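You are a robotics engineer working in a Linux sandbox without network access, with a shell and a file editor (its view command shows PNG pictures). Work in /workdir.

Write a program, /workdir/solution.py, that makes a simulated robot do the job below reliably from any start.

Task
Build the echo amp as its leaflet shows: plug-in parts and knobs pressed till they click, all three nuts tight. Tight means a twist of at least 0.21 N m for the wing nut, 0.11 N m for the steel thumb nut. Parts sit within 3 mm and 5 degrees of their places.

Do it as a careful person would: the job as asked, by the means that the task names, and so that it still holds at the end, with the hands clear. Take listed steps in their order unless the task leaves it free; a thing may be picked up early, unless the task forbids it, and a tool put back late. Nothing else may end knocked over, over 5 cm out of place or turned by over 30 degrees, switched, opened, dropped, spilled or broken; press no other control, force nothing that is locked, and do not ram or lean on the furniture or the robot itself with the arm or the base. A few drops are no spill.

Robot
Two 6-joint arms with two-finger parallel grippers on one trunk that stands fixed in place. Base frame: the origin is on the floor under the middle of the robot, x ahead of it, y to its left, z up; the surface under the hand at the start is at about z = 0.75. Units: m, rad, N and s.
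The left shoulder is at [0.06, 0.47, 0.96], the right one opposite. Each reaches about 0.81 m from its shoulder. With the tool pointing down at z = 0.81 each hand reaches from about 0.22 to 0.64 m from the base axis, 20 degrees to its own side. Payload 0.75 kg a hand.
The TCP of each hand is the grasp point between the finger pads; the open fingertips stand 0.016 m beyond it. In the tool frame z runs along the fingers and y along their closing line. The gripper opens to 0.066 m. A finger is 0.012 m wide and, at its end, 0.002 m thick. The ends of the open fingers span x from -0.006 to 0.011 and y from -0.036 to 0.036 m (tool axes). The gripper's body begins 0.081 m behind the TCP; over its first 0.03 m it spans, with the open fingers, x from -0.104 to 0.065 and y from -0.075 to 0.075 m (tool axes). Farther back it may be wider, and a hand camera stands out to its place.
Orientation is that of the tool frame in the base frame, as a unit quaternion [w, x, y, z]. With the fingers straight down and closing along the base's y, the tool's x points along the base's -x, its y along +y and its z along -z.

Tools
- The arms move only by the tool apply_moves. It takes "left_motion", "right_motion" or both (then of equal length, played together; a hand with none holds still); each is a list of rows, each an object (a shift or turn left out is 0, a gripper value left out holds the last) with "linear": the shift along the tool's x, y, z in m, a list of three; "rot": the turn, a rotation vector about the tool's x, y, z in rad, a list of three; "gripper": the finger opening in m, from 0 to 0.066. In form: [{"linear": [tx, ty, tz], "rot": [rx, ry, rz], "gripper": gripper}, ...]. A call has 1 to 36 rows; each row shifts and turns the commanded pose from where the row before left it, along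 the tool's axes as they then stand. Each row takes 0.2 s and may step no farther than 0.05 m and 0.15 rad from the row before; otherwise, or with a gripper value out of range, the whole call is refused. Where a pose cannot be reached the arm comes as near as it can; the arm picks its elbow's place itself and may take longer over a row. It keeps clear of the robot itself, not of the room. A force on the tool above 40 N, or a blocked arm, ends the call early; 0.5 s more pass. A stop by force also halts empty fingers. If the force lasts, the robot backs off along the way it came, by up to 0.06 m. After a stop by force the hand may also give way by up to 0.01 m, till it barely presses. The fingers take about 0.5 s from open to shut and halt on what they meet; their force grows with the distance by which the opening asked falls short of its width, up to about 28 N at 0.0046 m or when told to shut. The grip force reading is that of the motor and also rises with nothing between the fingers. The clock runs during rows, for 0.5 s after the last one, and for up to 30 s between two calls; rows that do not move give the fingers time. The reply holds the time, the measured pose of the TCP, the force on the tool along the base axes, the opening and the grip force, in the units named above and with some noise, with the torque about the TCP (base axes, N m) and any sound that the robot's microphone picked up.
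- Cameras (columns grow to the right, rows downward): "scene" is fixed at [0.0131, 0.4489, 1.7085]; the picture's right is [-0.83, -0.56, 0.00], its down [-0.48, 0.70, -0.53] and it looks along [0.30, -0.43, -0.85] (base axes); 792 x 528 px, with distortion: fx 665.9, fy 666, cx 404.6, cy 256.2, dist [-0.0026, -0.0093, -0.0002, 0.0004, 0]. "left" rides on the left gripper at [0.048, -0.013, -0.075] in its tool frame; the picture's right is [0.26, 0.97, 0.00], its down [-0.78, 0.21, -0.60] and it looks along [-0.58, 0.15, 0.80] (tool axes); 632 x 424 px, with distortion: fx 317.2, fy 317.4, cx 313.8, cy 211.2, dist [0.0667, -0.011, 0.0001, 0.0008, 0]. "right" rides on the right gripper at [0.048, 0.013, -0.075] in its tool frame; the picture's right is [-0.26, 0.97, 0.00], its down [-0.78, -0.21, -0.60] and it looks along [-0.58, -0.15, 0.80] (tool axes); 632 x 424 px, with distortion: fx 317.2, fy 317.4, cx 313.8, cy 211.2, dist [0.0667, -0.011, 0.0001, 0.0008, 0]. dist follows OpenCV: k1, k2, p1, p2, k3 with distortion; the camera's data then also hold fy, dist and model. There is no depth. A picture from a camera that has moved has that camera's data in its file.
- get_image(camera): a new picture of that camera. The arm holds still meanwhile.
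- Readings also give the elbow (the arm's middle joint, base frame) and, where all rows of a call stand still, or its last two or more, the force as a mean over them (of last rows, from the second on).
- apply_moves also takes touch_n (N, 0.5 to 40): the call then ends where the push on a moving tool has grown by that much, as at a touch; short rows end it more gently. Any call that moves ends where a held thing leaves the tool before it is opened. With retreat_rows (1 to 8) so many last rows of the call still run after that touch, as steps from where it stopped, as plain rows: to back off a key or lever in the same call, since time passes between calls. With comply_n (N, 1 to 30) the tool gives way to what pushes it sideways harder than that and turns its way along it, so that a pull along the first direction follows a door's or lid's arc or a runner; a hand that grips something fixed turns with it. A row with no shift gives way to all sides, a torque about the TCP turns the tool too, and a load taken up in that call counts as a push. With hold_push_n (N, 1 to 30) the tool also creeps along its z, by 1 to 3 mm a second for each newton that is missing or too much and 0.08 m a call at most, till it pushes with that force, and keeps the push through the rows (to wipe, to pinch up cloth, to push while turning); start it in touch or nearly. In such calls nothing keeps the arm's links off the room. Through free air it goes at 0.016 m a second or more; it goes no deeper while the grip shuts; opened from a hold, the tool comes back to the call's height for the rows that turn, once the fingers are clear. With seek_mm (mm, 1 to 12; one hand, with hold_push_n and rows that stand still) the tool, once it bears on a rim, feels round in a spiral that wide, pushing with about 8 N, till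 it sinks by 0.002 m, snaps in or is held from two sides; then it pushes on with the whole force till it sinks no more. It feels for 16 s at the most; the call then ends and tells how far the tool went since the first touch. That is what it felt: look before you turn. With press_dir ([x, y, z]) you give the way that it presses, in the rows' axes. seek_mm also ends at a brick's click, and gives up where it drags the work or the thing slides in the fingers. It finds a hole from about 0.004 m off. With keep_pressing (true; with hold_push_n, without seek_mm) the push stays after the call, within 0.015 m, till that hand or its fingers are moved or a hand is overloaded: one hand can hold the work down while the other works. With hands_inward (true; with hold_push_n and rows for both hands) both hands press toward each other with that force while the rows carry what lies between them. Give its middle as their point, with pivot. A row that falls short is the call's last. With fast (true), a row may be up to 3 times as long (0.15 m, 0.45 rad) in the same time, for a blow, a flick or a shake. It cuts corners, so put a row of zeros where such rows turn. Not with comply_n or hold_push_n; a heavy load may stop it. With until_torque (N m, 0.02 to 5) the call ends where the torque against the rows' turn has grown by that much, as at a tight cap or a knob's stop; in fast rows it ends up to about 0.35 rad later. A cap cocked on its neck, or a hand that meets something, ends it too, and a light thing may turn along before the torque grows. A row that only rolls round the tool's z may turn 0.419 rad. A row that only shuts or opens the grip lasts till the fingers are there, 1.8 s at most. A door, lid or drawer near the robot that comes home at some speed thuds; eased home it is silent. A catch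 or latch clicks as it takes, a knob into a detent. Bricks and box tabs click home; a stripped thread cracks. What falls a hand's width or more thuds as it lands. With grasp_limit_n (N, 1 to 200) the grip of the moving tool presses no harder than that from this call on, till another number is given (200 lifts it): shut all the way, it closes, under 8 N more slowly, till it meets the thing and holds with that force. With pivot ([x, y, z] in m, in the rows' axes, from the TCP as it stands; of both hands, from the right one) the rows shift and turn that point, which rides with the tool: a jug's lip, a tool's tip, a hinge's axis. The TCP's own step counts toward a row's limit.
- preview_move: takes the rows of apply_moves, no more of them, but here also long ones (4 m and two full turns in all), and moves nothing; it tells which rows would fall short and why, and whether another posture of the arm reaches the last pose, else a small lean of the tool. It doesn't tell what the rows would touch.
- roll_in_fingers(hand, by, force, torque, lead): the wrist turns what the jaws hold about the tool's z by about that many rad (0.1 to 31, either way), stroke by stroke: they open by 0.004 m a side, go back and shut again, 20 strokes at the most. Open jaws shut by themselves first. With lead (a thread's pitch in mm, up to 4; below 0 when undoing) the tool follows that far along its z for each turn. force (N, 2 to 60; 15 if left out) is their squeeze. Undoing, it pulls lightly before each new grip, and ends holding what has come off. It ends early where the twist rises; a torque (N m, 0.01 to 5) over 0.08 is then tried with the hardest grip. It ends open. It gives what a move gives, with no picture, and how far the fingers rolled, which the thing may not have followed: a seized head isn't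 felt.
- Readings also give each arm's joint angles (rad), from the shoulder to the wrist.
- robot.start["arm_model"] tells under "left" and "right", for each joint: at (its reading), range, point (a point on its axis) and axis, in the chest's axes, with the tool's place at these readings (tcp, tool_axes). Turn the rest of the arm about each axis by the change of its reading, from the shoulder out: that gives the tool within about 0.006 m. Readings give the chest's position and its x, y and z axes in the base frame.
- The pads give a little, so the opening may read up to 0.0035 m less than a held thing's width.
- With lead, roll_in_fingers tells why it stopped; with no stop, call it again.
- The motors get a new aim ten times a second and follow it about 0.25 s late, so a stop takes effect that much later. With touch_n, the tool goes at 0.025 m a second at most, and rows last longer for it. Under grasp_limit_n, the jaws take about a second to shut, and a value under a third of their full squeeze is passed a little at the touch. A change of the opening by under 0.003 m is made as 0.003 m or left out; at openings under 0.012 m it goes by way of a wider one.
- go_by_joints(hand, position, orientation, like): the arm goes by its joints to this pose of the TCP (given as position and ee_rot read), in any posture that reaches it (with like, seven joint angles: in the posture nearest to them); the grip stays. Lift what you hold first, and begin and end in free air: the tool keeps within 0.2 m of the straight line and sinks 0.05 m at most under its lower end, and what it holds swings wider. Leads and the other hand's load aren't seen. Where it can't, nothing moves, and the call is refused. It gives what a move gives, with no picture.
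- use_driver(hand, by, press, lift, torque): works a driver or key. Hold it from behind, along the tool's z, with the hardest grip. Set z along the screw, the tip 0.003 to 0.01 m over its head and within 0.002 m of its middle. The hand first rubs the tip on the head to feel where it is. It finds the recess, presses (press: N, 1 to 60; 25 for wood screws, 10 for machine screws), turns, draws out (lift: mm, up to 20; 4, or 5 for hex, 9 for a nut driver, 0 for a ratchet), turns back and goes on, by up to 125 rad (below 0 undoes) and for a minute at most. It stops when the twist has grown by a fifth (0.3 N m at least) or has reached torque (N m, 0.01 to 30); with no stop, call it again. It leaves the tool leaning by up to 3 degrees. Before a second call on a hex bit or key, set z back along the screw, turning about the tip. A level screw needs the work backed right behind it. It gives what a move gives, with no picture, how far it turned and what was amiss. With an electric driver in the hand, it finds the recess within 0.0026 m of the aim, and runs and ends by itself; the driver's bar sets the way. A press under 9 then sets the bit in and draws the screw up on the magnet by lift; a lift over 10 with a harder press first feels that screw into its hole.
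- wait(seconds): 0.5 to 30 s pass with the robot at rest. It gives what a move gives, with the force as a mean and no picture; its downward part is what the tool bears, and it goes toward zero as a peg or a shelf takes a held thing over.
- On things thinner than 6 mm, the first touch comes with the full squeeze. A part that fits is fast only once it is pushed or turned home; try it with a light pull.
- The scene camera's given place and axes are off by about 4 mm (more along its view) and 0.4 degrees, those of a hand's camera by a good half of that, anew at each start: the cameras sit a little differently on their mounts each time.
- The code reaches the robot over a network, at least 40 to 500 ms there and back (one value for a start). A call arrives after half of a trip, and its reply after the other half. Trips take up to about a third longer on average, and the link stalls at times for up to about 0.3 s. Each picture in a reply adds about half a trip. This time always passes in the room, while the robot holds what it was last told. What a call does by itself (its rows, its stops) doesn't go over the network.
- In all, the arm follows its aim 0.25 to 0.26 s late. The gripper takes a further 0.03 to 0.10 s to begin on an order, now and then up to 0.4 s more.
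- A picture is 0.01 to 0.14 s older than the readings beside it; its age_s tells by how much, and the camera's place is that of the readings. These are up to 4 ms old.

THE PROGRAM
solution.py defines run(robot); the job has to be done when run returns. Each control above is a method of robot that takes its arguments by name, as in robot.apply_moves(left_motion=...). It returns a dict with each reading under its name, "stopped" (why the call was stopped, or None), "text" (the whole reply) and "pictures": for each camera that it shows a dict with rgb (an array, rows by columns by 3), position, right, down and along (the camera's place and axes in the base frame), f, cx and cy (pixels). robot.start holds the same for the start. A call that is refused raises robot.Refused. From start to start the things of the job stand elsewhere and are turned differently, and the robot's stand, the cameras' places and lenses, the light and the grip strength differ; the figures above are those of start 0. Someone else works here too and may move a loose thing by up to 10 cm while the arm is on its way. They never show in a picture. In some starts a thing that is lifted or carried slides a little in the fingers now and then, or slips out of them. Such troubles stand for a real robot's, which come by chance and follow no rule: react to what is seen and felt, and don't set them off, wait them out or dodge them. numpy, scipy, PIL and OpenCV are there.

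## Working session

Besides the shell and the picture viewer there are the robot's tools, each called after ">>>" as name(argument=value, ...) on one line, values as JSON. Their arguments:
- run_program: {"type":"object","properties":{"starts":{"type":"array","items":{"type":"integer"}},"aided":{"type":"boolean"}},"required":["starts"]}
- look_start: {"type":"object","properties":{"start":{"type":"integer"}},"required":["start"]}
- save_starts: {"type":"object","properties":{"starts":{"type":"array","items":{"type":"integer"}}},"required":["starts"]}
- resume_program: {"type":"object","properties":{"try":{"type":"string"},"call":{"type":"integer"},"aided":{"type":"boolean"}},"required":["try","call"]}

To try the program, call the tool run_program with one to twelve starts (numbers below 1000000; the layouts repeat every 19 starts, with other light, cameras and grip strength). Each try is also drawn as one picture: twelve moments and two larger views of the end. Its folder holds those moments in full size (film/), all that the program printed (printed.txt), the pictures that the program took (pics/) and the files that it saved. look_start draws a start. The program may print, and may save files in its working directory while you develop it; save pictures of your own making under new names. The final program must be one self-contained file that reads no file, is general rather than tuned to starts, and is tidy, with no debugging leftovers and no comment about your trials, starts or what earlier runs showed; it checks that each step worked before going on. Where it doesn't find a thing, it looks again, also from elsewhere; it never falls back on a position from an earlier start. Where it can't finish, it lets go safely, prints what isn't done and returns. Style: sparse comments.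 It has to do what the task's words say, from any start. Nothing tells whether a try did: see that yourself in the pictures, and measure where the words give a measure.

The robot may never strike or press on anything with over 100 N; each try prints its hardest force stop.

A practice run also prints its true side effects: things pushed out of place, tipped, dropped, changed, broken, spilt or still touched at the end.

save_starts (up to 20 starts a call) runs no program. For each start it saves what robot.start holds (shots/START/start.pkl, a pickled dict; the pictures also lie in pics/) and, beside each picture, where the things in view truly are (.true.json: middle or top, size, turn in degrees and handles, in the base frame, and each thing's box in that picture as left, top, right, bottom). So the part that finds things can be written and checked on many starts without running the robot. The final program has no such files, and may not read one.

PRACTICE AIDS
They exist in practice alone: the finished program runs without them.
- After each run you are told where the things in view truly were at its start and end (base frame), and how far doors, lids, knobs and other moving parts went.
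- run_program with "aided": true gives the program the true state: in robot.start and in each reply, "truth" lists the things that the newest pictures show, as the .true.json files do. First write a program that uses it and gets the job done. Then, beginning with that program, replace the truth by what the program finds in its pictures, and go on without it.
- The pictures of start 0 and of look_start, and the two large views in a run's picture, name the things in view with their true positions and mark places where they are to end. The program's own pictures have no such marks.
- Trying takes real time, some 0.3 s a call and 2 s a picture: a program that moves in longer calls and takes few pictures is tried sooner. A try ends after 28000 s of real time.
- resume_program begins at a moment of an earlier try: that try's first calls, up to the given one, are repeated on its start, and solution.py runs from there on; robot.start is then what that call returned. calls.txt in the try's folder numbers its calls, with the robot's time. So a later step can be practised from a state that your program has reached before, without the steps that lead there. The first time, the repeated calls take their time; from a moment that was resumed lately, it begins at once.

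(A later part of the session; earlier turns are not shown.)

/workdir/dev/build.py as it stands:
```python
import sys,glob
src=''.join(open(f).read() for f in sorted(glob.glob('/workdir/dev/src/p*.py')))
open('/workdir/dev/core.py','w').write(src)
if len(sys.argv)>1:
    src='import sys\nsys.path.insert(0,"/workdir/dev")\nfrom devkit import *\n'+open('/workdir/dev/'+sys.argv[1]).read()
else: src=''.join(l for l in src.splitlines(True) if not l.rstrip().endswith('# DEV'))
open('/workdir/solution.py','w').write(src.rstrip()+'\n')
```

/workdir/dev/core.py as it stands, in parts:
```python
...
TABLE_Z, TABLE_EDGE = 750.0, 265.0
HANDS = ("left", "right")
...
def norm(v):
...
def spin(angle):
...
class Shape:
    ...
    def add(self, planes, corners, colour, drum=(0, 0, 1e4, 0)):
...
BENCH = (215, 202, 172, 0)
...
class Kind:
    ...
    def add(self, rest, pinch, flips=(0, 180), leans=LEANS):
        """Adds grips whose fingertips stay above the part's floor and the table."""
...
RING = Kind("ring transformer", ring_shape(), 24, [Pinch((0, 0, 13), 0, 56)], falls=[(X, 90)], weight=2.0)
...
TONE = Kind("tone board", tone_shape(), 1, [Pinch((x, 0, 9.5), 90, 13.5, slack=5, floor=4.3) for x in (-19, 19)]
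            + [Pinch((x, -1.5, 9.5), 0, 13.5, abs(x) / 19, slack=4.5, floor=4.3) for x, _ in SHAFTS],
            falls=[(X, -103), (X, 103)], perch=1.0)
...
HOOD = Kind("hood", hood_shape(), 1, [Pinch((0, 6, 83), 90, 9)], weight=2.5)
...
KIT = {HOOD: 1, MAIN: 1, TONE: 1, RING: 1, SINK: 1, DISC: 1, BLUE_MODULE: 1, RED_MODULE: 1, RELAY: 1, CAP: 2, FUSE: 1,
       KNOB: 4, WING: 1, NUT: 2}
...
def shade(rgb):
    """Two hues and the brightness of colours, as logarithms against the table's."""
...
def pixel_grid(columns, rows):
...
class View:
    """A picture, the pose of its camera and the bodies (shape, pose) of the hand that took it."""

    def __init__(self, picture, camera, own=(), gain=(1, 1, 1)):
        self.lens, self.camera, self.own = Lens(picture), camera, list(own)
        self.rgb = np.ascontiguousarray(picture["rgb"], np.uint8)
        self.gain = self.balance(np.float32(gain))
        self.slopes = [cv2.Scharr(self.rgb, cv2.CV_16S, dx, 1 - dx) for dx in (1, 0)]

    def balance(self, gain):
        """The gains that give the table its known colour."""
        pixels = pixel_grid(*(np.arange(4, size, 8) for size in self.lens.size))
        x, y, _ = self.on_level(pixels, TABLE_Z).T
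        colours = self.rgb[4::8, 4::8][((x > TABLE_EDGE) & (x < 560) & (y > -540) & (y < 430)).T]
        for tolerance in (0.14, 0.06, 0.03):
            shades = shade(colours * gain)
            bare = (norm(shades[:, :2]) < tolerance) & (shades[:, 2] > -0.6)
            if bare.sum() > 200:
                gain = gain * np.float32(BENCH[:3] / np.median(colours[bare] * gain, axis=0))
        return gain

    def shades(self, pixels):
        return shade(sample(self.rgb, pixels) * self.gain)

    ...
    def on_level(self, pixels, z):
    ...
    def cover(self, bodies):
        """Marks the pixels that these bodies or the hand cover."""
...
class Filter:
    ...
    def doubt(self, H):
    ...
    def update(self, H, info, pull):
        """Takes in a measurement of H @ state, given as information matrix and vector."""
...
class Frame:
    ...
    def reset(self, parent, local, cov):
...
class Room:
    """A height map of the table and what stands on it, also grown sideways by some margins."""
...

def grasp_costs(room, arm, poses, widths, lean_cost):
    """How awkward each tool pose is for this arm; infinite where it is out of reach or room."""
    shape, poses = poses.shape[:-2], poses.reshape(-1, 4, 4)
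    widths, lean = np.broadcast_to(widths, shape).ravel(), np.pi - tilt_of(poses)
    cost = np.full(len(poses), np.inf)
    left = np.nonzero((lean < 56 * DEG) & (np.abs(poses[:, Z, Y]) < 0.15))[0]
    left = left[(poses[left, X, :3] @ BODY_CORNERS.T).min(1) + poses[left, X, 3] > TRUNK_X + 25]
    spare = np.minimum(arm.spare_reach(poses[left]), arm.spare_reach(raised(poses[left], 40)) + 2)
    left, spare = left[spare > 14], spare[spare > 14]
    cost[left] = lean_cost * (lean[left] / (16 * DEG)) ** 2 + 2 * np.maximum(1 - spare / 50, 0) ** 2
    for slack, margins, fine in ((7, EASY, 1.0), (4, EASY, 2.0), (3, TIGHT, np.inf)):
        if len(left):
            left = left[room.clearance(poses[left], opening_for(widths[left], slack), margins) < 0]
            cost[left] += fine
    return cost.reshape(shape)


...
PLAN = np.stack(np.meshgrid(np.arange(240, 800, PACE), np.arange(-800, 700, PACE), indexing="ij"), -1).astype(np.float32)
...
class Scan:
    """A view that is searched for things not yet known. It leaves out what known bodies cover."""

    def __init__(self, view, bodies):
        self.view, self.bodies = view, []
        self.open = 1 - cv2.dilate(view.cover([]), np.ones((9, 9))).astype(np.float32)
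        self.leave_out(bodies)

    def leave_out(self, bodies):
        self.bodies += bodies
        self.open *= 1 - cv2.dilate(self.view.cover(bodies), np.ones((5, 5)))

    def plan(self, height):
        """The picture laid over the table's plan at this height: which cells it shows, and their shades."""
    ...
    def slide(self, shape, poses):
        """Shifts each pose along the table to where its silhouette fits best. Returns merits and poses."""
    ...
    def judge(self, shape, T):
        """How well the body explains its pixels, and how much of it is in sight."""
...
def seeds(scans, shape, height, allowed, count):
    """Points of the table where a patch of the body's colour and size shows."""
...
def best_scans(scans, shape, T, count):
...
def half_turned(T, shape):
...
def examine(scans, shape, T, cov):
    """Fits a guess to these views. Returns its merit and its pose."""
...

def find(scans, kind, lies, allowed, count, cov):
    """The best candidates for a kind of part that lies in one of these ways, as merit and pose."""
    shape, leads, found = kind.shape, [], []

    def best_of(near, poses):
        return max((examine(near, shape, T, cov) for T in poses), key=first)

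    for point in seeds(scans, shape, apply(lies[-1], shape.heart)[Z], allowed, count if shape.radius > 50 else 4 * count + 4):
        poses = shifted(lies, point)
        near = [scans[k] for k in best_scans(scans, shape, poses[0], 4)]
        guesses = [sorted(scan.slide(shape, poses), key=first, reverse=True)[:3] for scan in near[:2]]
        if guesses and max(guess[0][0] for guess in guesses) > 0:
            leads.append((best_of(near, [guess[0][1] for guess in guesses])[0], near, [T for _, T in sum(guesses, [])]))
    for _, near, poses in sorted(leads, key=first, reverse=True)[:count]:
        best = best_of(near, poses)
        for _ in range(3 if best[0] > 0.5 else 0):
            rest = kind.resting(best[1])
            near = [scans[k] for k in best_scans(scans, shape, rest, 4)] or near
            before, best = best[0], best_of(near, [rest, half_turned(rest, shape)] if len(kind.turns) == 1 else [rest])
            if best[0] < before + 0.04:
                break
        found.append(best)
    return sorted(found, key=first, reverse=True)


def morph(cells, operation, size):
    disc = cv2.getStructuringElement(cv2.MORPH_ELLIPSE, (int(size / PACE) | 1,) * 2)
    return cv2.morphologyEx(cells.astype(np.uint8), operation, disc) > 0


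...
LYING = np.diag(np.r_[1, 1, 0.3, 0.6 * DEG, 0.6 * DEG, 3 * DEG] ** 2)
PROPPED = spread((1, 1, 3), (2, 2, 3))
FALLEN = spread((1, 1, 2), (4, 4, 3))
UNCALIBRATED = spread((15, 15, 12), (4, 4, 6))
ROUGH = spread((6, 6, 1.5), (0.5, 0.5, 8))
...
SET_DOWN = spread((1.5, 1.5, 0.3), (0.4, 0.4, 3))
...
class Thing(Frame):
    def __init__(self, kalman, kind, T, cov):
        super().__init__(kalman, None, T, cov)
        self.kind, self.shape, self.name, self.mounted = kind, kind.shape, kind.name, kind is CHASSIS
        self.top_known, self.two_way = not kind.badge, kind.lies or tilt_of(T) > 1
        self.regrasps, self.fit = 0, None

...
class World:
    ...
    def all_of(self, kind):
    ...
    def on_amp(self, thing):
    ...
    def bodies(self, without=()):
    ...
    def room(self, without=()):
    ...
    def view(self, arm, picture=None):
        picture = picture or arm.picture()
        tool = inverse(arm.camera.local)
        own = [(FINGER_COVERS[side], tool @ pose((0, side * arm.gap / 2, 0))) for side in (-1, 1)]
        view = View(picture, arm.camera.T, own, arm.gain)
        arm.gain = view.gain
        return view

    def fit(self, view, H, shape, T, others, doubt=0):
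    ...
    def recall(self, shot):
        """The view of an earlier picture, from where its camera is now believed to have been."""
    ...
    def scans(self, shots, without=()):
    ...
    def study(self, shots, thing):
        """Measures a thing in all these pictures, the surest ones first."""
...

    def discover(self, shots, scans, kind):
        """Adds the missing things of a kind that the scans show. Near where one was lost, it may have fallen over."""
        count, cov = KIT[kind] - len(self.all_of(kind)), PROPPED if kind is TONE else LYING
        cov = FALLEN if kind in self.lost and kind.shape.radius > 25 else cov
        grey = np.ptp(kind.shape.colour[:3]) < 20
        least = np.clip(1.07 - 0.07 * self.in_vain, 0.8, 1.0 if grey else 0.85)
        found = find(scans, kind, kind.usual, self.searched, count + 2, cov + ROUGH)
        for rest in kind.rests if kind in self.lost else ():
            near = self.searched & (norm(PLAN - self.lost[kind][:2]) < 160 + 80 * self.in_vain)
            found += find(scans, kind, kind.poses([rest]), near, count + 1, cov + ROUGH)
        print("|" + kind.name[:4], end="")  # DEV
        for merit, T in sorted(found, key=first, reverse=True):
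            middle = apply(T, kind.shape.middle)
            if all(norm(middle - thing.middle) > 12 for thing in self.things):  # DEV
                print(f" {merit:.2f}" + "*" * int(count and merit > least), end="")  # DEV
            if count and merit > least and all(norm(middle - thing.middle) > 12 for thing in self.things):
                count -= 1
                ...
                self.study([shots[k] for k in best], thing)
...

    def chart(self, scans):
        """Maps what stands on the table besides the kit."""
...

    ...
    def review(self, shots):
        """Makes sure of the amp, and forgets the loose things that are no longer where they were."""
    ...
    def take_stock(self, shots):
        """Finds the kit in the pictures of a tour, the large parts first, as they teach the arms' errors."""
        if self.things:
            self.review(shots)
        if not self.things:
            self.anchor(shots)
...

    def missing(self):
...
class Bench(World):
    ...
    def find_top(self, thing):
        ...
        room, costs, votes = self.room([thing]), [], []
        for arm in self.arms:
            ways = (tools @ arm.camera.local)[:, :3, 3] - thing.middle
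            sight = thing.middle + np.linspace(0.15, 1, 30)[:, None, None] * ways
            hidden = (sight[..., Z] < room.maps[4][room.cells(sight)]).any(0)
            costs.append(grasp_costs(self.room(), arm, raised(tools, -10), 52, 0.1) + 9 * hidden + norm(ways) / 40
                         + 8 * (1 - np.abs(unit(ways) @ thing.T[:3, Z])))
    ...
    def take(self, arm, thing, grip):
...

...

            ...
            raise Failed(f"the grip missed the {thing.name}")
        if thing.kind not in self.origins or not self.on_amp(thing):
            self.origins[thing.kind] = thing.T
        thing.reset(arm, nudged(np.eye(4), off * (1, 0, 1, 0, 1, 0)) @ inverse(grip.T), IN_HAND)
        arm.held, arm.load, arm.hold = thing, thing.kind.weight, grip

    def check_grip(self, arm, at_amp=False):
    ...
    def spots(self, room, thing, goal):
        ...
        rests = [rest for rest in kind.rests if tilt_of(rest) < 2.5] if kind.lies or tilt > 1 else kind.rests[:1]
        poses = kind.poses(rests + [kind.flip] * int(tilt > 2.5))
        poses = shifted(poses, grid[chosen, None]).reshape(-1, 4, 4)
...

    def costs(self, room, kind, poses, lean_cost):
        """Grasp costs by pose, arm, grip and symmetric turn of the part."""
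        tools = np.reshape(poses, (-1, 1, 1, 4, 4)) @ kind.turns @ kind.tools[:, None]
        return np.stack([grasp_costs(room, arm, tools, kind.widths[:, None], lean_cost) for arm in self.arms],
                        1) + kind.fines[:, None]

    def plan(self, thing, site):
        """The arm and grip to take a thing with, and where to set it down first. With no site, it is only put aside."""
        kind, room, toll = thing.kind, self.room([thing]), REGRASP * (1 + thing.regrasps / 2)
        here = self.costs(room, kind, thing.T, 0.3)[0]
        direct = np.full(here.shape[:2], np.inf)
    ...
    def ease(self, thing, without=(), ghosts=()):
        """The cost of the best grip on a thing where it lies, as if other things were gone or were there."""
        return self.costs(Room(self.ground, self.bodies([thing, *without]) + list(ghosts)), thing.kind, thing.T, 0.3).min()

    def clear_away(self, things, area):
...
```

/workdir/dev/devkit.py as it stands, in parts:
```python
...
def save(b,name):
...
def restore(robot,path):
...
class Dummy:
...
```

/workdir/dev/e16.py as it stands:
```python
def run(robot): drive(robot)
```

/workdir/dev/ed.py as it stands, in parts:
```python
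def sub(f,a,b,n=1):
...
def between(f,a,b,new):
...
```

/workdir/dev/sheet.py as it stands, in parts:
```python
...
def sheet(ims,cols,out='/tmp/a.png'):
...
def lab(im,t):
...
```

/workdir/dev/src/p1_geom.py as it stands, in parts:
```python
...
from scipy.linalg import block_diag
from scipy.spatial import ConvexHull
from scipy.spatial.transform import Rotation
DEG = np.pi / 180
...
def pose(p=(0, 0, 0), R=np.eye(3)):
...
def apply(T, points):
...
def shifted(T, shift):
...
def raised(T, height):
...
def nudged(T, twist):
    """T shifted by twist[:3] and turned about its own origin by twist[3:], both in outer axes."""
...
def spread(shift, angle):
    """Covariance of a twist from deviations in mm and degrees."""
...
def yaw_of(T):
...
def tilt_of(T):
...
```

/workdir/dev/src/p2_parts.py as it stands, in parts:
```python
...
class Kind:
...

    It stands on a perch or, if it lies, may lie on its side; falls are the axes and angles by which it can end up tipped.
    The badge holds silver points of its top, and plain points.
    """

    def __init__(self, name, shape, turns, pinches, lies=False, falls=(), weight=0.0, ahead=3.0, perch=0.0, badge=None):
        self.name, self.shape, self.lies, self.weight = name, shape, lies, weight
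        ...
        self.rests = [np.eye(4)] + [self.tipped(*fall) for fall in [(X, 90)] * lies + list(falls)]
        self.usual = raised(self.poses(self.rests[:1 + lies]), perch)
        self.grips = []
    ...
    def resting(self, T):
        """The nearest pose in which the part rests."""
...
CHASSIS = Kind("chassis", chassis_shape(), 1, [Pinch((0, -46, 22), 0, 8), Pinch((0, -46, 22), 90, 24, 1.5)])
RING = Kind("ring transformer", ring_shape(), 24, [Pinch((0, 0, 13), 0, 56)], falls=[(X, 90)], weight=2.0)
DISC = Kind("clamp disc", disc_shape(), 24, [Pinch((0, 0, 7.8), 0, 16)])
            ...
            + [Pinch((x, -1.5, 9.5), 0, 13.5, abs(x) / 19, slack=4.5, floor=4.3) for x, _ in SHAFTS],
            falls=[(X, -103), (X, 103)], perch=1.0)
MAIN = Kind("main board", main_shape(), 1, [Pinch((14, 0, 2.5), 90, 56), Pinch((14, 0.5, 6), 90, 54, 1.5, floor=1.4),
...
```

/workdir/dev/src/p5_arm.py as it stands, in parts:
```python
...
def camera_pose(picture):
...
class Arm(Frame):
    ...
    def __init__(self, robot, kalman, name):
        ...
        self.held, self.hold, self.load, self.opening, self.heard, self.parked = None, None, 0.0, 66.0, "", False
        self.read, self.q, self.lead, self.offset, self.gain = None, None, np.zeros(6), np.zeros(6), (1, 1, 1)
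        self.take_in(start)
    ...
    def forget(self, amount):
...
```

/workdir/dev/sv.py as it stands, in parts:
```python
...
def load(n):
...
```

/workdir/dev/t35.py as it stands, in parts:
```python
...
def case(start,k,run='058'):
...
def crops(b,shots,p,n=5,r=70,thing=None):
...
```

```bash
cd /workdir/dev; cat > _t.py <<'E'
from t35 import *
H=lambda g:np.log([g[0]/g[1],g[2]/g[1]])
rows=[]
for f in sorted(glob.glob('/workdir/runs/05[2-8]_*/tour1.pkl')):
    start,log=pickle.load(open(f,'rb'))
    for hand in HANDS:
        un=lambda p:dict(p,rgb=cv2.imdecode(p['rgb'],1))
        p=un(start['pictures'][hand]);g0=View(p,camera_pose(p)).gain
        gs=[]
        for e in [e for e in log if e['hand']==hand][::2]:
            p=un(e['pic']);gs.append(H(View(p,camera_pose(p),(),g0).gain))
        m=np.median(gs,0);rows.append((norm(H(g0)-m),norm(gs-m).max(),norm(m)))
r=np.array(rows);print(len(r),np.percentile(r,[50,90,100],axis=0).round(3))
E
python3 _t.py; cat ed.py
```

```text
98 [[0.01 0.01 0.04]
 [0.01 0.02 0.08]
 [0.06 0.07 0.14]]
def sub(f,a,b,n=1):
    f=f if '/' in f or f.endswith('.py') else __import__('glob').glob(f'/workdir/dev/src/{f}_*')[0]
    s=open(f).read(); assert s.count(a)>=1,(f,a)
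    if n: assert s.count(a)==n,(f,a,s.count(a))
    open(f,'w').write(s.replace(a,b))
def between(f,a,b,new):
    f=f if '/' in f or f.endswith('.py') else __import__('glob').glob(f'/workdir/dev/src/{f}_*')[0]
    s=open(f).read();i=s.index(a);j=s.index(b,i) if b else len(s)
    open(f,'w').write(s[:i]+new+s[j:])
```

```bash
cd /workdir/dev; cat > _p.py <<'E'
from ed import *
sub('p3','''    def __init__(self, picture, camera, own=(), gain=(1, 1, 1)):''','''    def __init__(self, picture, camera, own=(), gain=None):''')
sub('p3','''self.gain = self.balance(np.float32(gain))''','''self.gain = self.balance(gain)''')
between('p3','''    def balance(self, gain):''','''    def shades(self''','''    def balance(self, usual):
        """The gains that give the table its known colour. They stay near the camera's usual ones, if those are known."""
        pixels = pixel_grid(*(np.arange(4, size, 8) for size in self.lens.size))
        x, y, _ = self.on_level(pixels, TABLE_Z).T
        colours = self.rgb[4::8, 4::8][((x > TABLE_EDGE) & (x < 560) & (y > -540) & (y < 430)).T]
        gain, tolerances = (np.ones(3, np.float32), (0.16, 0.08, 0.04)) if usual is None else (usual, (0.045, 0.03))
        for tolerance in tolerances:
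            shades = shade(colours * gain)
            bare = (norm(shades[:, :2]) < tolerance) & (shades[:, 2] > -0.6)
            if bare.sum() > 200:
                gain = gain * np.float32(BENCH[:3] / np.median(colours[bare] * gain, axis=0))
        return gain

''')
sub('p5','np.zeros(6), np.zeros(6), (1, 1, 1)','np.zeros(6), np.zeros(6), None')
sub('p8','''        view = View(picture, arm.camera.T, own, arm.gain)
        arm.gain = view.gain
        return view
''','''        return View(picture, arm.camera.T, own, arm.gain)
''')
sub('p8','''        if self.things:
            self.review(shots)
''','''        for arm in self.arms:
            arm.gain = np.median([View(picture, camera_pose(picture)).gain for taker, _, picture in shots if taker is arm], 0)
        if self.things:
            self.review(shots)
''')
E
python3 _p.py; python3 build.py e16.py; cat > _t.py <<'E'
from t35 import *
H=lambda g:np.log([g[0]/g[1],g[2]/g[1]])
rows=[]
for f in sorted(glob.glob('/workdir/runs/05[2-8]_*/tour1.pkl')):
    start,log=pickle.load(open(f,'rb'))
    st=glob.glob(os.path.dirname(f)+'/s1_*.state')
    if not st: continue
    b=restore(Dummy(),sorted(st)[0])
    for hand,arm in zip(HANDS,b.arms):
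        un=lambda p:dict(p,rgb=cv2.imdecode(p['rgb'],1))
        ps=[un(e['pic']) for e in log if e['hand']==hand]
        gs=np.array([View(p,camera_pose(p)).gain for p in ps]);m=np.median(gs,0)
        g2=np.array([H(View(p,camera_pose(p),(),m).gain) for p in ps[::3]])
        rows.append((norm(H(arm.gain)-H(m)),(norm(H(gs.T).T-H(m))>.04).sum(),norm(g2-H(m)).max()))
r=np.array(rows);print(len(r),np.percentile(r,[50,90,100],axis=0).round(3))
E
python3 _t.py
```

```text
98 [[0.01 0.   0.01]
 [0.01 1.   0.02]
 [0.02 5.   0.04]]
```

```bash
cd /workdir/dev; sed -n 1,20p src/p1_geom.py; sed -n 100,116p src/p1_geom.py; sed -n 199,216p src/p1_geom.py; cat > _p.py <<'E'
from ed import *
sub('p7','''    """A view that is searched for things not yet known. It leaves out what known bodies cover."""

    def __init__(self, view, bodies):
        self.view, self.bodies = view, []
''','''    """A view that is searched for things not yet known. It leaves out what known bodies cover, but not the backdrop."""

    def __init__(self, view, bodies, backdrop=()):
        self.view, self.bodies = view, list(backdrop)
''')
between('p7','def find(scans','def morph(','''def leads(scans, shape, lies, allowed, count):
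    """For each likely spot its best views, and for the first two of these the poses that suit them."""
    for point in seeds(scans, shape, apply(lies[-1], shape.heart)[Z], allowed, count):
        poses = shifted(lies, point)
        near = [scans[k] for k in best_scans(scans, shape, poses[0], 4)]
        guesses = [sorted(scan.slide(shape, poses), key=first, reverse=True)[:3] for scan in near[:2]]
        if guesses and max(guess[0][0] for guess in guesses) > 0:
            yield near, np.array([[T for _, T in guess] for guess in guesses])


def find(scans, kind, lies, allowed, count, cov):
    """The best candidates for a kind of part that lies in one of these ways, as merit and pose."""
    shape, found = kind.shape, []

    def best_of(near, poses):
        return max((examine(near, shape, T, cov) for T in poses), key=first)

    tried = [(best_of(near, poses[:, 0])[0], near, poses.reshape(-1, 4, 4))
             for near, poses in leads(scans, shape, lies, allowed, count if shape.radius > 50 else 4 * count + 4)]
    for _, near, poses in sorted(tried, key=first, reverse=True)[:count]:
        best = best_of(near, poses)
        for _ in range(3 if best[0] > 0.5 else 0):
            rest = kind.resting(best[1])
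            near = [scans[k] for k in best_scans(scans, shape, rest, 4)] or near
            before, best = best[0], best_of(near, [rest, half_turned(rest, shape)] if len(kind.turns) == 1 else [rest])
            if best[0] < before + 0.04:
                break
        found.append(best)
    return sorted(found, key=first, reverse=True)


def find_askew(scans, kind, allowed, cov):
    """The best candidate for a part that has come to lie anyhow on top of other things."""
    shape, guesses, found = kind.shape, [], []

    def overlap(near, T):
        return np.mean([scan.judge(shape, T)[0] for scan in near])

    def tipped(T, steps):
        middle = apply(T, shape.middle)
        return nudged(pose(middle), steps * (8, 8, 8, 0.25, 0.25, 0.25)) @ shifted(T, -middle)

    for rest, height in itertools.product(kind.rests, (7, 27)):
        for near, poses in leads(scans, shape, raised(kind.poses([rest]), height), allowed, 2):
            guesses.append(max(((overlap(near, T), near, T) for T in poses.reshape(-1, 4, 4)), key=first))
    for _, near, T in sorted(guesses, key=first, reverse=True)[:3]:
        for guess in [T, half_turned(T, shape)][:1 + (len(kind.turns) == 1)]:
            steps = minimize(lambda steps: -overlap(near, tipped(guess, steps)), np.zeros(6), method="Nelder-Mead",
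                             options={"initial_simplex": np.eye(7, 6) - 0.15, "maxfev": 250}).x
            found.append(examine(near, shape, examine(near, shape, tipped(guess, steps), cov)[1], cov))
    return sorted(found, key=first, reverse=True)[:1]


''')
sub('p1','from scipy.spatial import','from scipy.optimize import minimize\nfrom scipy.spatial import')
E
python3 _p.py; python3 build.py e16.py; cat > t36.py <<'E'
from t35 import *
def prep(spec):
    b,shots,kind,t=case(*spec.split(':'))
    for arm in b.arms: arm.gain=np.median([View(p,camera_pose(p)).gain for a,_,p in shots if a is arm],0)
    for x in b.all_of(kind): b.forget(x)
    return b,shots,kind,t
if __name__=='__main__':
  ims=[]
  for spec in sys.argv[1:]:
    b,shots,kind,t=prep(spec);t0=time.time();p=np.array(t['centre'])*1000
    loose=b.loose();scans=[Scan(b.recall(s),[(x.shape,x.T) for x in loose],b.bodies(loose)) for s in shots]
    f=find_askew(scans,kind,norm(PLAN-b.lost[kind][:2])<160,spread(3,5))
    for m,T in f:
        print(spec,kind.name,round(m,2),(apply(T,kind.shape.middle)-p).round(1),'tilt',round(tilt_of(T)/DEG),t['tilt'],'yaw',round(yaw_of(T)/DEG),t['yaw'],round(time.time()-t0))
        ims+=[lab(im,spec) for im in crops(b,shots,p,2,max(70,kind.shape.radius),(kind.shape,T))]
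  sheet(ims,6)
E
python3 t36.py 124:6 124:7 128:2 128:3 129:2 129:3 131:2 131:3 126:7 122:5 122:6 118:7 118:8 126:11 116:6 120:4 120:6
```

```text
"""Builds the echo amp. Lengths are in mm, angles in rad, poses are 4 x 4 matrices."""
import itertools
from collections import namedtuple
from contextlib import suppress
from operator import itemgetter

import cv2
import numpy as np
from scipy.linalg import block_diag
from scipy.spatial import ConvexHull
from scipy.spatial.transform import Rotation

DEG = np.pi / 180
X, Y, Z = 0, 1, 2
UP = np.array([0.0, 0.0, 1.0])
TABLE_Z, TABLE_EDGE = 750.0, 265.0
HANDS = ("left", "right")
first = itemgetter(0)



def nudged(T, twist):
    """T shifted by twist[:3] and turned about its own origin by twist[3:], both in outer axes."""
    return pose(T[:3, 3] + twist[:3], turn(twist[3:]) @ T[:3, :3])


def twist_between(A, B):
    return np.r_[B[:3, 3] - A[:3, 3], turn_vector(B[:3, :3] @ A[:3, :3].T)]


def lever(origin, point):
    """Maps a twist about origin to the same twist about point."""
    A = np.eye(6)
    A[:3, 3:] = -skew(np.asarray(point) - origin)
    return A


    def done(self):
        planes, drums, colours, low, high = (np.array(a, float) for a in zip(*self.solids))
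        self.planes, self.tubes, self.colours = planes, drums, colours
        self.centres, self.radii = (low + high) / 2, norm(high - low) / 2
        largest = ((high - low) * np.roll(high - low, 1, 1)).sum(1).argmax()
        self.colour, self.heart = colours[largest], self.centres[largest]
        self.low, self.high = low.min(0), high.max(0)
        self.middle, self.radius = (self.low + self.high) / 2, norm(self.high - self.low) / 2
        self.edges = np.vstack(self.edges) if self.edges else np.zeros((0, 6))
        self.points = self.edges[::len(self.edges) // 150 + 1, :3]
        self.drums = np.array(self.drums, float).reshape(-1, 4)
        return self

    def footprint(self, margin=0.0, count=2):
        """Points round the rectangle that the upright body stands in."""
        xs, ys = (np.linspace(self.low[k] - margin, self.high[k] + margin, count) for k in (X, Y))
        return np.array([(x, y, 0) for x in xs for y in ys if x in xs[[0, -1]] or y in ys[[0, -1]]])

124:6 ring transformer 1.06 [-4.6 -1.1  2.3] tilt 91 90 yaw -24 155.0 7
124:7 ring transformer 1.07 [-3.5  0.5  0.5] tilt 89 90 yaw 155 155.0 8
128:2 ring transformer 1.45 [-1.6  1.3 -0.1] tilt 25 23 yaw -14 -178.0 9
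128:3 ring transformer 1.47 [-1.7  1.8  0.3] tilt 24 23 yaw -7 -178.0 9
129:2 ring transformer 1.08 [-1.9  0.5  2.8] tilt 91 90 yaw -51 -52.0 5
129:3 ring transformer 1.18 [0.1 2.1 0.5] tilt 89 90 yaw 129 -52.0 8
131:2 ring transformer 1.44 [-5.5 -2.7 -0.7] tilt 1 0 yaw 0 -3.0 9
131:3 ring transformer 1.42 [-6.  -2.5  0. ] tilt 2 0 yaw 7 -3.0 8
126:7 tone board 0.81 [ 11.1   6.8 -33.2] tilt 150 19 yaw 126 -53.0 10
122:5 tone board 1.49 [ 6.   2.7 -1.1] tilt 124 123 yaw -1 178.0 11
122:6 tone board 1.43 [ 6.1  2.9 -1. ] tilt 125 123 yaw 179 178.0 12
118:7 hood 1.52 [-4.1  1.6 -1.1] tilt 14 14 yaw -93 -93.0 7
118:8 hood 1.55 [-4.3  1.4 -1.3] tilt 15 14 yaw -93 -93.0 10
126:11 hood 1.44 [-1.5 -2.5 -1.2] tilt 12 12 yaw -86 -86.0 8
116:6 hood 1.52 [ 7.5 -5.1 -1.3] tilt 5 5 yaw -12 -12.0 5
120:4 tone board 1.02 [ 5.5  7.3 -0.1] tilt 4 4 yaw 13 12.0 11
120:6 hood 1.5 [-1.9  5.6 -1.3] tilt 8 8 yaw -86 -87.0 10
```

```bash
cd /workdir/dev; cat > _p.py <<'E'
from ed import *
sub('p7','for guess in [T, half_turned(T, shape)][:1 + (len(kind.turns) == 1)]:','for guess in [T, T @ spin(np.pi)][:1 + (len(kind.turns) == 1)]:')
E
python3 _p.py; python3 build.py e16.py; cat > _t.py <<'E'
from t36 import *
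b,shots,kind,t=prep('126:7');p=np.array(t['centre'])*1000;shape=kind.shape
loose=b.loose();scans=[Scan(b.recall(s),[(x.shape,x.T) for x in loose],b.bodies(loose)) for s in shots]
al=norm(PLAN-b.lost[kind][:2])<160;print(b.lost[kind],p)
for rest,h in itertools.product(kind.rests,(7,27)):
    for near,poses in leads(scans,shape,raised(kind.poses([rest]),h),al,2):
        m,T=max(((np.mean([s.judge(shape,T)[0] for s in near]),T) for T in poses.reshape(-1,4,4)),key=first)
        print(round(tilt_of(rest)/DEG),h,len(near),[scans.index(s) for s in near],round(m,2),(apply(T,shape.middle)-p).round(),round(yaw_of(T)/DEG))
E
python3 _t.py; python3 t36.py 122:5 122:6 122:7 126:7
```

```text
[360.57  -9.27 873.53] [375. -31. 787.]
0 7 3 [8, 1, 0] 0.06 [ 14. 111.  -8.] 30
0 7 4 [22, 15, 27, 14] 0.17 [10. -2. -8.] -60
0 27 3 [8, 1, 0] 0.03 [ 49. 182.  12.] -120
0 27 4 [22, 15, 14, 27] 0.14 [ 6. -7. 12.] 135
103 7 3 [8, 1, 0] 0.15 [-16. 120. -22.] 135
103 7 4 [22, 15, 27, 14] 0.23 [ 14.  14. -22.] -60
103 27 3 [1, 8, 0] 0.12 [22. 95. -2.] -150
103 27 2 [15, 16] 0.22 [-50.   8.  -2.] 120
103 7 4 [8, 1, 13, 0] 0.12 [ -9. 107. -22.] -135
103 7 3 [22, 15, 14] 0.29 [  4.  27. -22.] 135
103 27 3 [8, 1, 0] 0.13 [ -3. 108.  -2.] -135
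103 27 2 [15, 1] 0.25 [13.  8. -2.] 120
122:5 tone board 1.51 [ 6.   2.6 -1.1] tilt 124 123 yaw 179 178.0 10
122:6 tone board 1.43 [ 6.1  2.9 -1. ] tilt 125 123 yaw 179 178.0 11
122:7 tone board 1.33 [ 6.1  2.8 -0.8] tilt 124 123 yaw 179 178.0 11
126:7 tone board 0.88 [ -1.5  25.6 -33.2] tilt 146 19 yaw -50 -53.0 9
```

View /tmp/a.png

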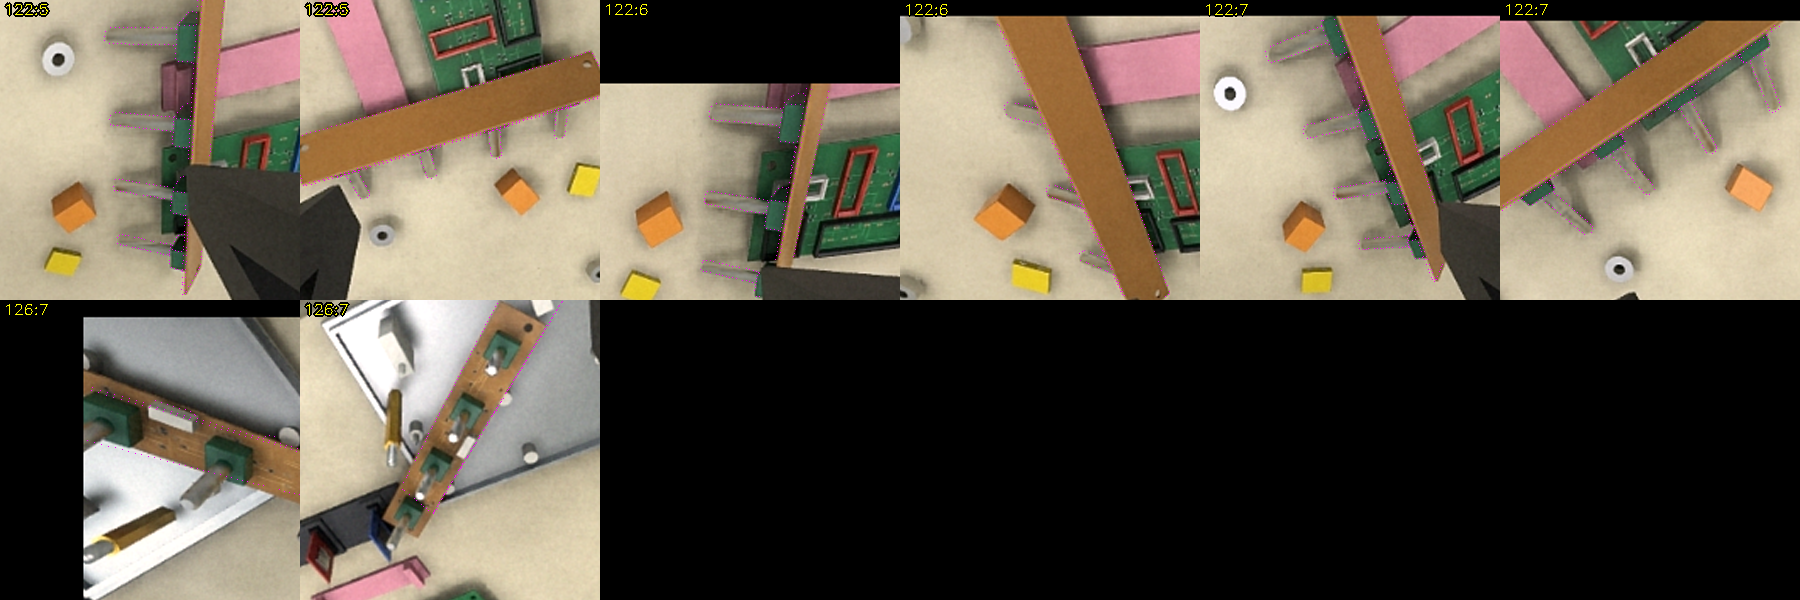

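```bash
cd /workdir/dev; cat > _p.py <<'E'
from ed import *
between('p7','def find_askew(','def morph(','''def find_askew(scans, kind, rest, allowed, cov):
    """Candidates for a part that lies on top of other things, tipped away from this rest."""
    shape, guesses, found = kind.shape, [], []

    def overlap(near, T):
        sunk = max(TABLE_Z - 3 - apply(T, shape.points)[:, Z].min(), 0)
        return np.mean([scan.judge(shape, T)[0] for scan in near]) - sunk / 50

    def tipped(T, steps):
        middle = apply(T, shape.middle)
        return nudged(pose(middle), steps * (8, 8, 8, 0.25, 0.25, 0.25)) @ shifted(T, -middle)

    for height in (7, 27):
        for near, poses in leads(scans, shape, raised(kind.poses([rest]), height), allowed, 2):
            guesses.append(max(((overlap(near, T), near, T) for T in poses.reshape(-1, 4, 4)), key=first))
    for _, near, guess in sorted(guesses, key=first, reverse=True)[:2]:
        steps = minimize(lambda steps: -overlap(near, tipped(guess, steps)), np.zeros(6), method="Nelder-Mead",
                         options={"initial_simplex": np.eye(7, 6) - 0.15, "maxfev": 250}).x
        T = examine(near, shape, tipped(guess, steps), cov)[1]
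        found += [examine(near, shape, T @ spin(angle), cov) for angle in (0, np.pi)]
    return found


''')
between('p8','    def discover(self','    def chart(','''    def candidates(self, shots, scans, kind, count):
        """Guesses at things of a kind, as merit, pose and doubt. Near where one was lost, it may have fallen anyhow."""
        cov = (PROPPED if kind is TONE else LYING) + ROUGH
        found = find(scans, kind, kind.usual, self.searched, count + 2, cov)
        askew = []
        if kind in self.lost:
            near, loose = norm(PLAN - self.lost[kind][:2]) < 160 + 80 * self.in_vain, self.loose()
            over_amp = [Scan(self.recall(shot), [(t.shape, t.T) for t in loose], self.bodies(loose)) for shot in shots]
            for rest in kind.rests:
                found += find(scans, kind, kind.poses([rest]), near & self.searched, count + 1, cov)
                askew += find_askew(over_amp, kind, rest, near, ASKEW) if kind.shape.radius > 25 else []
        return ([(merit, kind.resting(T), cov - ROUGH * (0, 0, 1, 1, 1, 0)) for merit, T in found]
                + [(merit - 0.08, T, ASKEW) for merit, T in askew])

    def discover(self, shots, scans, kind):
        """Adds the missing things of a kind that the pictures show."""
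        count, grey = KIT[kind] - len(self.all_of(kind)), np.ptp(kind.shape.colour[:3]) < 20
        least = np.clip(1.07 - 0.07 * self.in_vain, 0.8, 1.0 if grey else 0.85)
        print("|" + kind.name[:4], end="")  # DEV
        for merit, T, cov in sorted(self.candidates(shots, scans, kind, count), key=first, reverse=True):
            middle = apply(T, kind.shape.middle)
            if all(norm(middle - thing.middle) > 12 for thing in self.things):  # DEV
                print(f" {merit:.2f}" + "a" * (cov is ASKEW) + "*" * int(count and merit > least), end="")  # DEV
            if count and merit > least and all(norm(middle - thing.middle) > 12 for thing in self.things):
                count -= 1
                thing = self.add(kind, T, cov)
                thing.askew = cov is ASKEW
                self.study([shots[k] for k in best_scans(self.scans(shots, self.things) if thing.askew else scans, kind.shape, T, 3)]
                           if kind.shape.radius < 50 else shots, thing)
                for scan in scans:
                    scan.leave_out([(thing.shape, thing.T)])

''')
sub('p8','FALLEN = spread((1, 1, 2), (4, 4, 3))','ASKEW = spread(3, 5)')
sub('p8','self.regrasps, self.fit = 0, None','self.regrasps, self.askew, self.fit = 0, False, None')
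E
python3 _p.py; python3 build.py e16.py; cat > t37.py <<'E'
# full take_stock + plan on drop cases
from t35 import *
def stock(spec):
    b,shots,kind,t=case(*spec.split(':'))
    for x in b.things: x.askew=False
    for x in b.all_of(kind):
        if not x.mounted: b.forget(x)
    b.lost={kind:b.lost[kind]};b.in_vain=0
    keep=dict(KIT)
    for k in b.missing():
        if k is not kind: KIT.pop(k)
    b.take_stock(shots);KIT.clear();KIT.update(keep)
    return b,shots,kind,t
if __name__=='__main__':
  for spec in sys.argv[1:]:
    t0=time.time();print(spec,end=' ')
    with contextlib.redirect_stdout(io.StringIO()) as o: b,shots,kind,t=stock(spec)
    p=np.array(t['centre'])*1000;print(o.getvalue().replace('\n',' ')[:90])
    for x in b.all_of(kind):
        print('    ',(x.middle-p).round(1),'tilt',round(tilt_of(x.T)/DEG),t['tilt'],'yaw',round(yaw_of(x.T)/DEG),t['yaw'],round(time.time()-t0),end=' ')
        b.robot.calls=0
        with contextlib.redirect_stdout(io.StringIO()): save(b,'/tmp/c'+spec.replace(':','_'))
        try: b.plan(x,next(s for s in b.sites if s.kind is kind))
        except Failed as e: print(e)
E
python3 t37.py 124:6 128:2 129:2 131:2 126:7 122:5 118:7 126:11 124:8 > /tmp/o1 & python3 t37.py 116:6 120:4 120:6 114:2 126:3 126:8 124:7 128:3 >/tmp/o2; wait; cat /tmp/o1 /tmp/o2
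```

```text
124:6 |ring 1.07* 0.43a 0.41a 0.35 0.35 0.15 0.08
     [-3.9  1.1  0.1] tilt 90 90 yaw 155 155.0 15 PLAN ring transformer left grip 18 56 tilt 0 at [345. 131. 778.] stop (array([476., 429., 778.]), 90) cost 12.4 0.4s
128:2 |ring 1.37a* 0.25a 0.24a 0.10
     [-1.8  1.5  0.3] tilt 24 23 yaw 178 -178.0 18 PLAN ring transformer left grip 0 56 tilt 24 at [436. 130. 768.] stop None cost 3.7 0.2s
129:2 |ring 1.04a* 0.71a 0.69a 0.68a 0.66a
     [-2.5  1.2  4.6] tilt 91 90 yaw 129 -52.0 12 PLAN ring transformer right grip 18 56 tilt 1 at [308.  33. 790.] stop (array([483., -87., 778.]), 90) cost 11.9 0.5s
131:2 |ring 1.36a* 0.10
     [-6.  -2.6  0.1] tilt 2 0 yaw -169 -3.0 17 PLAN ring transformer left grip 2 56 tilt 8 at [402.  17. 757.] stop None cost 1.4 0.1s
126:7 |tone 0.97a* 0.78a 0.77a 0.59a 0.58a 0.51a 0.51a 0.49a 0.46a 0.38 0.31 0.30 0.30 0.22 0.22
     [-1.7 -2.5  0.2] tilt 20 19 yaw -54 -53.0 24 PLAN tone board right grip 170 13.5 tilt 5 at [380. -30. 766.] stop (array([ 420., -310.,  750.]), 0) cost 5.7 0.4s
122:5 |tone 1.33a* 0.59a 0.59a 0.58a 0.57a 0.45a 0.45a 0.44a 0.44a 0.42 0.41a 0.41a 0.35 0.16
     [ 6.1  3.  -0.5] tilt 124 123 yaw 179 178.0 26 no way to bring the tone board to its place
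118:7 |hood 1.44a* 1.06 1.06 1.02 1.02 0.34
     [-4.4  1.4 -1.4] tilt 15 14 yaw -93 -93.0 14 no way to bring the hood to its place
126:11    unconfirmed chassis [False, False, False, False]    unconfirmed chassis [False, False] 
     [-1.1 -2.5 -1.6] tilt 12 12 yaw -86 -86.0 24 no way to bring the hood to its place
124:8 |clam 1.64* 0.73 0.62 0.61
     [-3.8  0.5  0.3] tilt 0 0 yaw 0 172.0 12 PLAN clamp disc left grip 1 16 tilt 8 at [573. 296. 750.] stop None cost 0.6 0.0s
116:6    unconfirmed wing nut [False, False, False, False] |hood 1.52* 0.27 0.19|wing 0.85 0.83 
     [ 7.9 -5.1 -3.5] tilt 5 5 yaw -12 -12.0 35 PLAN hood left grip 0 9 tilt 5 at [425. 204. 754.] stop None cost 0.0 0.0s
120:4 |tone 1.05* 0.91a 0.90a 0.89a 0.82a 0.75a 0.74a 0.62a 0.59a 0.59 0.57 0.57 0.50 0.15
     [ 5.4  7.4 -0.7] tilt 4 4 yaw 13 12.0 33 PLAN tone board right grip 0 13.5 tilt 4 at [ 477. -289.  762.] stop None cost 0.0 0.0s
120:6    unconfirmed main board [False, False, False, False]    unconfirmed main board [False, F
     [-1.7  5.4 -1.7] tilt 8 8 yaw -86 -87.0 24 PLAN hood left grip 13 9 tilt 8 at [412.  53. 765.] stop None cost 0.6 0.0s
114:2    unconfirmed hood [False, False, False, False] |hood 1.47* 0.34 0.30|ring 1.36* 0.49 0.3
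     [ 2.  -1.5 -0. ] tilt 0 180 yaw -8 123.0 26 PLAN ring transformer left grip 1 56 tilt 8 at [376. 166. 750.] stop None cost 0.6 0.0s
126:3 |ring 1.32* 0.43a 0.42a 0.31 0.30a 0.30a 0.17 0.13
     [-0.6 -2.5  0. ] tilt 0 0 yaw -28 -163.0 17 PLAN ring transformer left grip 0 56 tilt 0 at [381. 268. 750.] stop None cost 0.0 0.0s
126:8 |main 1.32* 0.13 0.11 0.08
     [-1.9 -2.2  0.1] tilt 0 0 yaw -85 -85.0 17 PLAN main board right grip 117 56.0 tilt 8 at [ 540. -137.  761.] stop None cost 1.6 0.0s
124:7 |ring 1.10* 0.44 0.44 0.07 0.07
     [-3.7  0.8 -0. ] tilt 90 90 yaw 155 155.0 17 PLAN ring transformer left grip 18 56 tilt 0 at [345. 131. 778.] stop (array([476., 429., 778.]), 90) cost 12.4 0.3s
128:3 |ring 1.39a* 0.26a 0.26a 0.08 0.08
     [-1.7  1.4  0.4] tilt 24 23 yaw -175 -178.0 16 PLAN ring transformer left grip 0 56 tilt 24 at [436. 130. 769.] stop None cost 3.7 0.1s
```

```bash
cd /workdir/dev; cat > _t.py <<'E'
from t35 import *
b=restore(Dummy(),'/tmp/c122_5.state');x=one(b,TONE);print(x.T.round(2));why(b,x,x.T,top=8)
print([(round(tilt_of(g.T)/DEG),g.width) for g in TONE.grips][::13],len(TONE.grips))
print(np.isfinite(b.costs(b.room([x]),TONE,x.T,.3)).sum())
for s in ('118_7','126_11'):
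    b=restore(Dummy(),f'/tmp/c{s}.state');x=one(b,HOOD);print(x.T.round(2));why(b,x,x.T,top=3)
E
python3 _t.py
```

```text
[[  -1.      0.05    0.01  466.93]
 [   0.02    0.56   -0.83 -178.34]
 [  -0.04   -0.83   -0.56  778.12]
 [   0.      0.      0.      1.  ]]
     r g185 w13.5 lean 37 cost 5.4 spare 112 body/tip/shank [29. 14. 27.]
     r g180 w13.5 lean 45 cost 7.9 spare 113 body/tip/shank [25. 13. 23.]
     r g184 w13.5 lean 29 cost 3.3 spare 104 body/tip/shank [48. 13. 35.]
     r g179 w13.5 lean 37 cost 5.4 spare 112 body/tip/shank [38. 13. 28.]
     r g178 w13.5 lean 29 cost 3.3 spare 104 body/tip/shank [50. 12. 36.]
     r g235 w13.5 lean 37 cost 5.4 spare 101 body/tip/shank [27. 12. 31.]
     r g234 w13.5 lean 29 cost 3.3 spare 89 body/tip/shank [43. 12. 34.]
     r g181 w13.5 lean 53 cost 11.0 spare 103 body/tip/shank [12. 12. 17.]
[(180, 13.5), (180, 13.5), (180, 13.5), (180, 13.5), (180, 13.5), (180, 13.5), (85, 13.5), (93, 13.5), (172, 13.5), (172, 13.5), (101, 13.5), (109, 13.5), (164, 13.5), (164, 13.5), (117, 13.5), (125, 13.5), (156, 13.5), (156, 13.5), (85, 13.5), (93, 13.5)] 252
27
[[ -0.06   0.97   0.25 408.43]
 [ -1.    -0.06  -0.01  74.65]
 [  0.01  -0.25   0.97 767.79]
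 [  0.     0.     0.     1.  ]]
[[  0.06   0.98   0.2  380.25]
 [ -1.     0.05   0.07  45.6 ]
 [  0.05  -0.2    0.98 769.14]
 [  0.     0.     0.     1.  ]]
```

```bash
cd /workdir/dev; cat > _p.py <<'E'
from ed import *
sub('p6','''def grasp_costs(room, arm, poses, widths, lean_cost):''','''def grasp_costs(room, arm, poses, widths, lean_cost, askew=False):''')
sub('p6','''    left = np.nonzero((lean < 56 * DEG) & (np.abs(poses[:, Z, Y]) < 0.15))[0]
''','''    cant = np.maximum(np.abs(poses[:, Z, Y]) - 0.15, 0)
    left = np.nonzero((lean < 56 * DEG) & (cant <= 0.45 * askew))[0]
''')
sub('p6','''np.maximum(1 - spare / 50, 0) ** 2
''','''np.maximum(1 - spare / 50, 0) ** 2 + 20 * cant[left]
''')
sub('p9','def costs(self, room, kind, poses, lean_cost):','def costs(self, room, kind, poses, lean_cost, askew=False):')
sub('p9','''        return np.stack([grasp_costs(room, arm, tools, kind.widths[:, None], lean_cost) for arm in self.arms],
                        1) + kind.fines[:, None]
''','''        costs = [grasp_costs(room, arm, tools, kind.widths[:, None], lean_cost, askew) for arm in self.arms]
        return np.stack(costs, 1) + kind.fines[:, None]
''')
sub('p9','here = self.costs(room, kind, thing.T, 0.3)[0]','here = self.costs(room, kind, thing.T, 0.3, thing.askew)[0]')
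sub('p9','''        return self.costs(Room(self.ground, self.bodies([thing, *without]) + list(ghosts)), thing.kind, thing.T, 0.3).min()
''','''        room = Room(self.ground, self.bodies([thing, *without]) + list(ghosts))
        return self.costs(room, thing.kind, thing.T, 0.3, thing.askew).min()
''')
sub('p9','poses = kind.poses(rests + [kind.flip] * int(tilt > 2.5))','poses = kind.poses(rests + [kind.flip] * int(tilt > 2.5) + kind.teeters * int(tilt > 1))')
sub('p2','''    It stands on a perch or, if it lies, may lie on its side; falls are the axes and angles by which it can end up tipped.
    The badge holds silver points of its top, and plain points.
''','''    It stands on a perch or, if it lies, may lie on its side; falls are the axes and angles by which it can end up tipped.
    Let go at the teeter angle, it rights itself. The badge holds silver points of its top, and plain points.
''')
sub('p2','lies=False, falls=(), weight=0.0, ahead=3.0, perch=0.0, badge=None):','lies=False, falls=(), teeter=0, weight=0, ahead=3, perch=0, badge=None):')
sub('p2','''        self.usual = raised(''','''        self.teeters = [self.tipped(X, angle) for angle in (-teeter, teeter) if teeter]
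        self.usual = raised(''')
sub('p2','falls=[(X, 90)], weight=2.0)','falls=[(X, 90)], teeter=34, weight=2.0)')
sub('p2','falls=[(X, -103), (X, 103)], perch=1.0)','falls=[(X, -103), (X, 103)], teeter=23, perch=1.0)')
sub('p9','''        if thing.kind not in self.origins or not self.on_amp(thing):
            self.origins[thing.kind] = thing.T
''','''        if thing.kind not in self.origins or not (thing.askew or self.on_amp(thing)):
            self.origins[thing.kind] = thing.T
''')
sub('p9','''        arm.held, arm.load, arm.hold = thing, thing.kind.weight, grip
''','''        arm.held, arm.load, arm.hold, thing.askew = thing, thing.kind.weight, grip, False
''')
E
python3 _p.py; python3 build.py e16.py; cat > _t.py <<'E'
from t35 import *
for s,k in (('122_5',TONE),('118_7',HOOD),('126_11',HOOD),('124_6',RING),('129_2',RING),('128_2',RING),('126_7',TONE)):
    b=restore(Dummy(),f'/tmp/c{s}.state');x=one(b,k);site=next(s for s in b.sites if s.kind is k);print(s,x.askew)
    for _ in range(4):
        try: arm,g,tu,stop=b.plan(x,None if k is HOOD and b.on_amp(x) else site)
        except Failed as e: print(e);break
        if stop is None: break
        x.reset(None,k.resting(stop),SET_DOWN);x.askew=False;x.regrasps+=1
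E
python3 _t.py
```

```text
122_5 True
PLAN tone board right grip 128 13.5 tilt 29 at [ 467. -178.  778.] stop (array([ 486., -324.,  763.]), 103) cost 20.6 0.9s
PLAN tone board right grip 132 13.5 tilt 40 at [ 486. -324.  763.] stop (array([ 451., -310.,  755.]), 23) cost 14.5 0.8s
PLAN tone board right grip 0 13.5 tilt 0 at [ 460. -310.  751.] stop None cost 0.0 0.0s
118_7 True
PLAN hood left grip 14 9 tilt 17 at [408.  75. 768.] stop (array([455., 226., 750.]), 0) cost 6.2 0.0s
PLAN hood left grip 13 9 tilt 0 at [455. 226. 750.] stop None cost 0.0 0.0s
126_11 True
PLAN hood left grip 13 9 tilt 12 at [380.  46. 769.] stop (array([495., 329., 750.]), 0) cost 5.1 0.0s
PLAN hood left grip 0 9 tilt 0 at [495. 329. 750.] stop None cost 0.0 0.0s
124_6 False
PLAN ring transformer left grip 35 56 tilt 16 at [345. 131. 778.] stop (array([466., 446., 763.]), 34) cost 7.3 1.2s
PLAN ring transformer left grip 0 56 tilt 0 at [470. 440. 750.] stop None cost 0.0 0.1s
129_2 True
PLAN ring transformer left grip 35 56 tilt 17 at [308.  33. 790.] stop (array([322., 147., 763.]), 34) cost 7.1 1.2s
PLAN ring transformer left grip 1 56 tilt 8 at [320. 140. 750.] stop None cost 1.4 0.0s
128_2 True
PLAN ring transformer left grip 2 56 tilt 19 at [436. 130. 768.] stop None cost 2.9 0.0s
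126_7 True
PLAN tone board right grip 170 13.5 tilt 5 at [380. -30. 766.] stop (array([ 420., -310.,  750.]), 0) cost 5.7 0.4s
PLAN tone board right grip 26 13.5 tilt 0 at [ 420. -310.  751.] stop None cost 0.0 0.0s
```

```bash
cd /workdir/dev; cat > _t.py <<'E'
from t37 import *
DISC.rests.append(DISC.flip)
ims=[]
for spec in ('126:4','126:5','126:6','124:8','124:9'):
    b,shots,kind,t=case(*spec.split(':'))
    for arm in b.arms: arm.gain=np.median([View(p,camera_pose(p)).gain for a,_,p in shots if a is arm],0)
    for x in b.all_of(kind): b.forget(x)
    scans=b.scans(shots);b.chart(scans);p=np.array(t['centre'])*1000
    c=sorted(b.candidates(shots,scans,kind,1),key=first,reverse=True)
    print(spec,t['tilt'],[(round(m,2),'a'*(cov is ASKEW),round(tilt_of(T)/DEG),round(T[2,3])) for m,T,cov in c[:5]])
    ims+=[lab(im,spec) for im in crops(b,shots,p,3,40,(kind.shape,c[0][1]))]
sheet(ims[:9],5)
E
python3 _t.py
```

```text
126:4 180 [(1.83, '', 180, 759), (1.7, 'a', 175, 760), (1.68, 'a', 175, 760), (1.68, 'a', 176, 760), (1.67, 'a', 177, 760)]
126:5 180 [(1.78, '', 180, 759), (1.53, '', 0, 750), (1.53, '', 0, 750), (1.5, 'a', 179, 761), (1.49, 'a', 179, 760)]
126:6 180 [(1.77, '', 180, 759), (1.7, 'a', 178, 761), (1.7, 'a', 179, 760), (1.65, 'a', 178, 759), (1.65, 'a', 178, 759)]
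124:8 0 [(1.69, '', 180, 759), (1.64, '', 0, 750), (1.64, '', 0, 750), (1.61, 'a', 180, 752), (1.61, 'a', 179, 752)]
124:9 0 [(1.77, '', 180, 759), (1.7, 'a', 179, 752), (1.7, 'a', 179, 752), (1.7, 'a', 179, 752), (1.7, 'a', 179, 752)]
```

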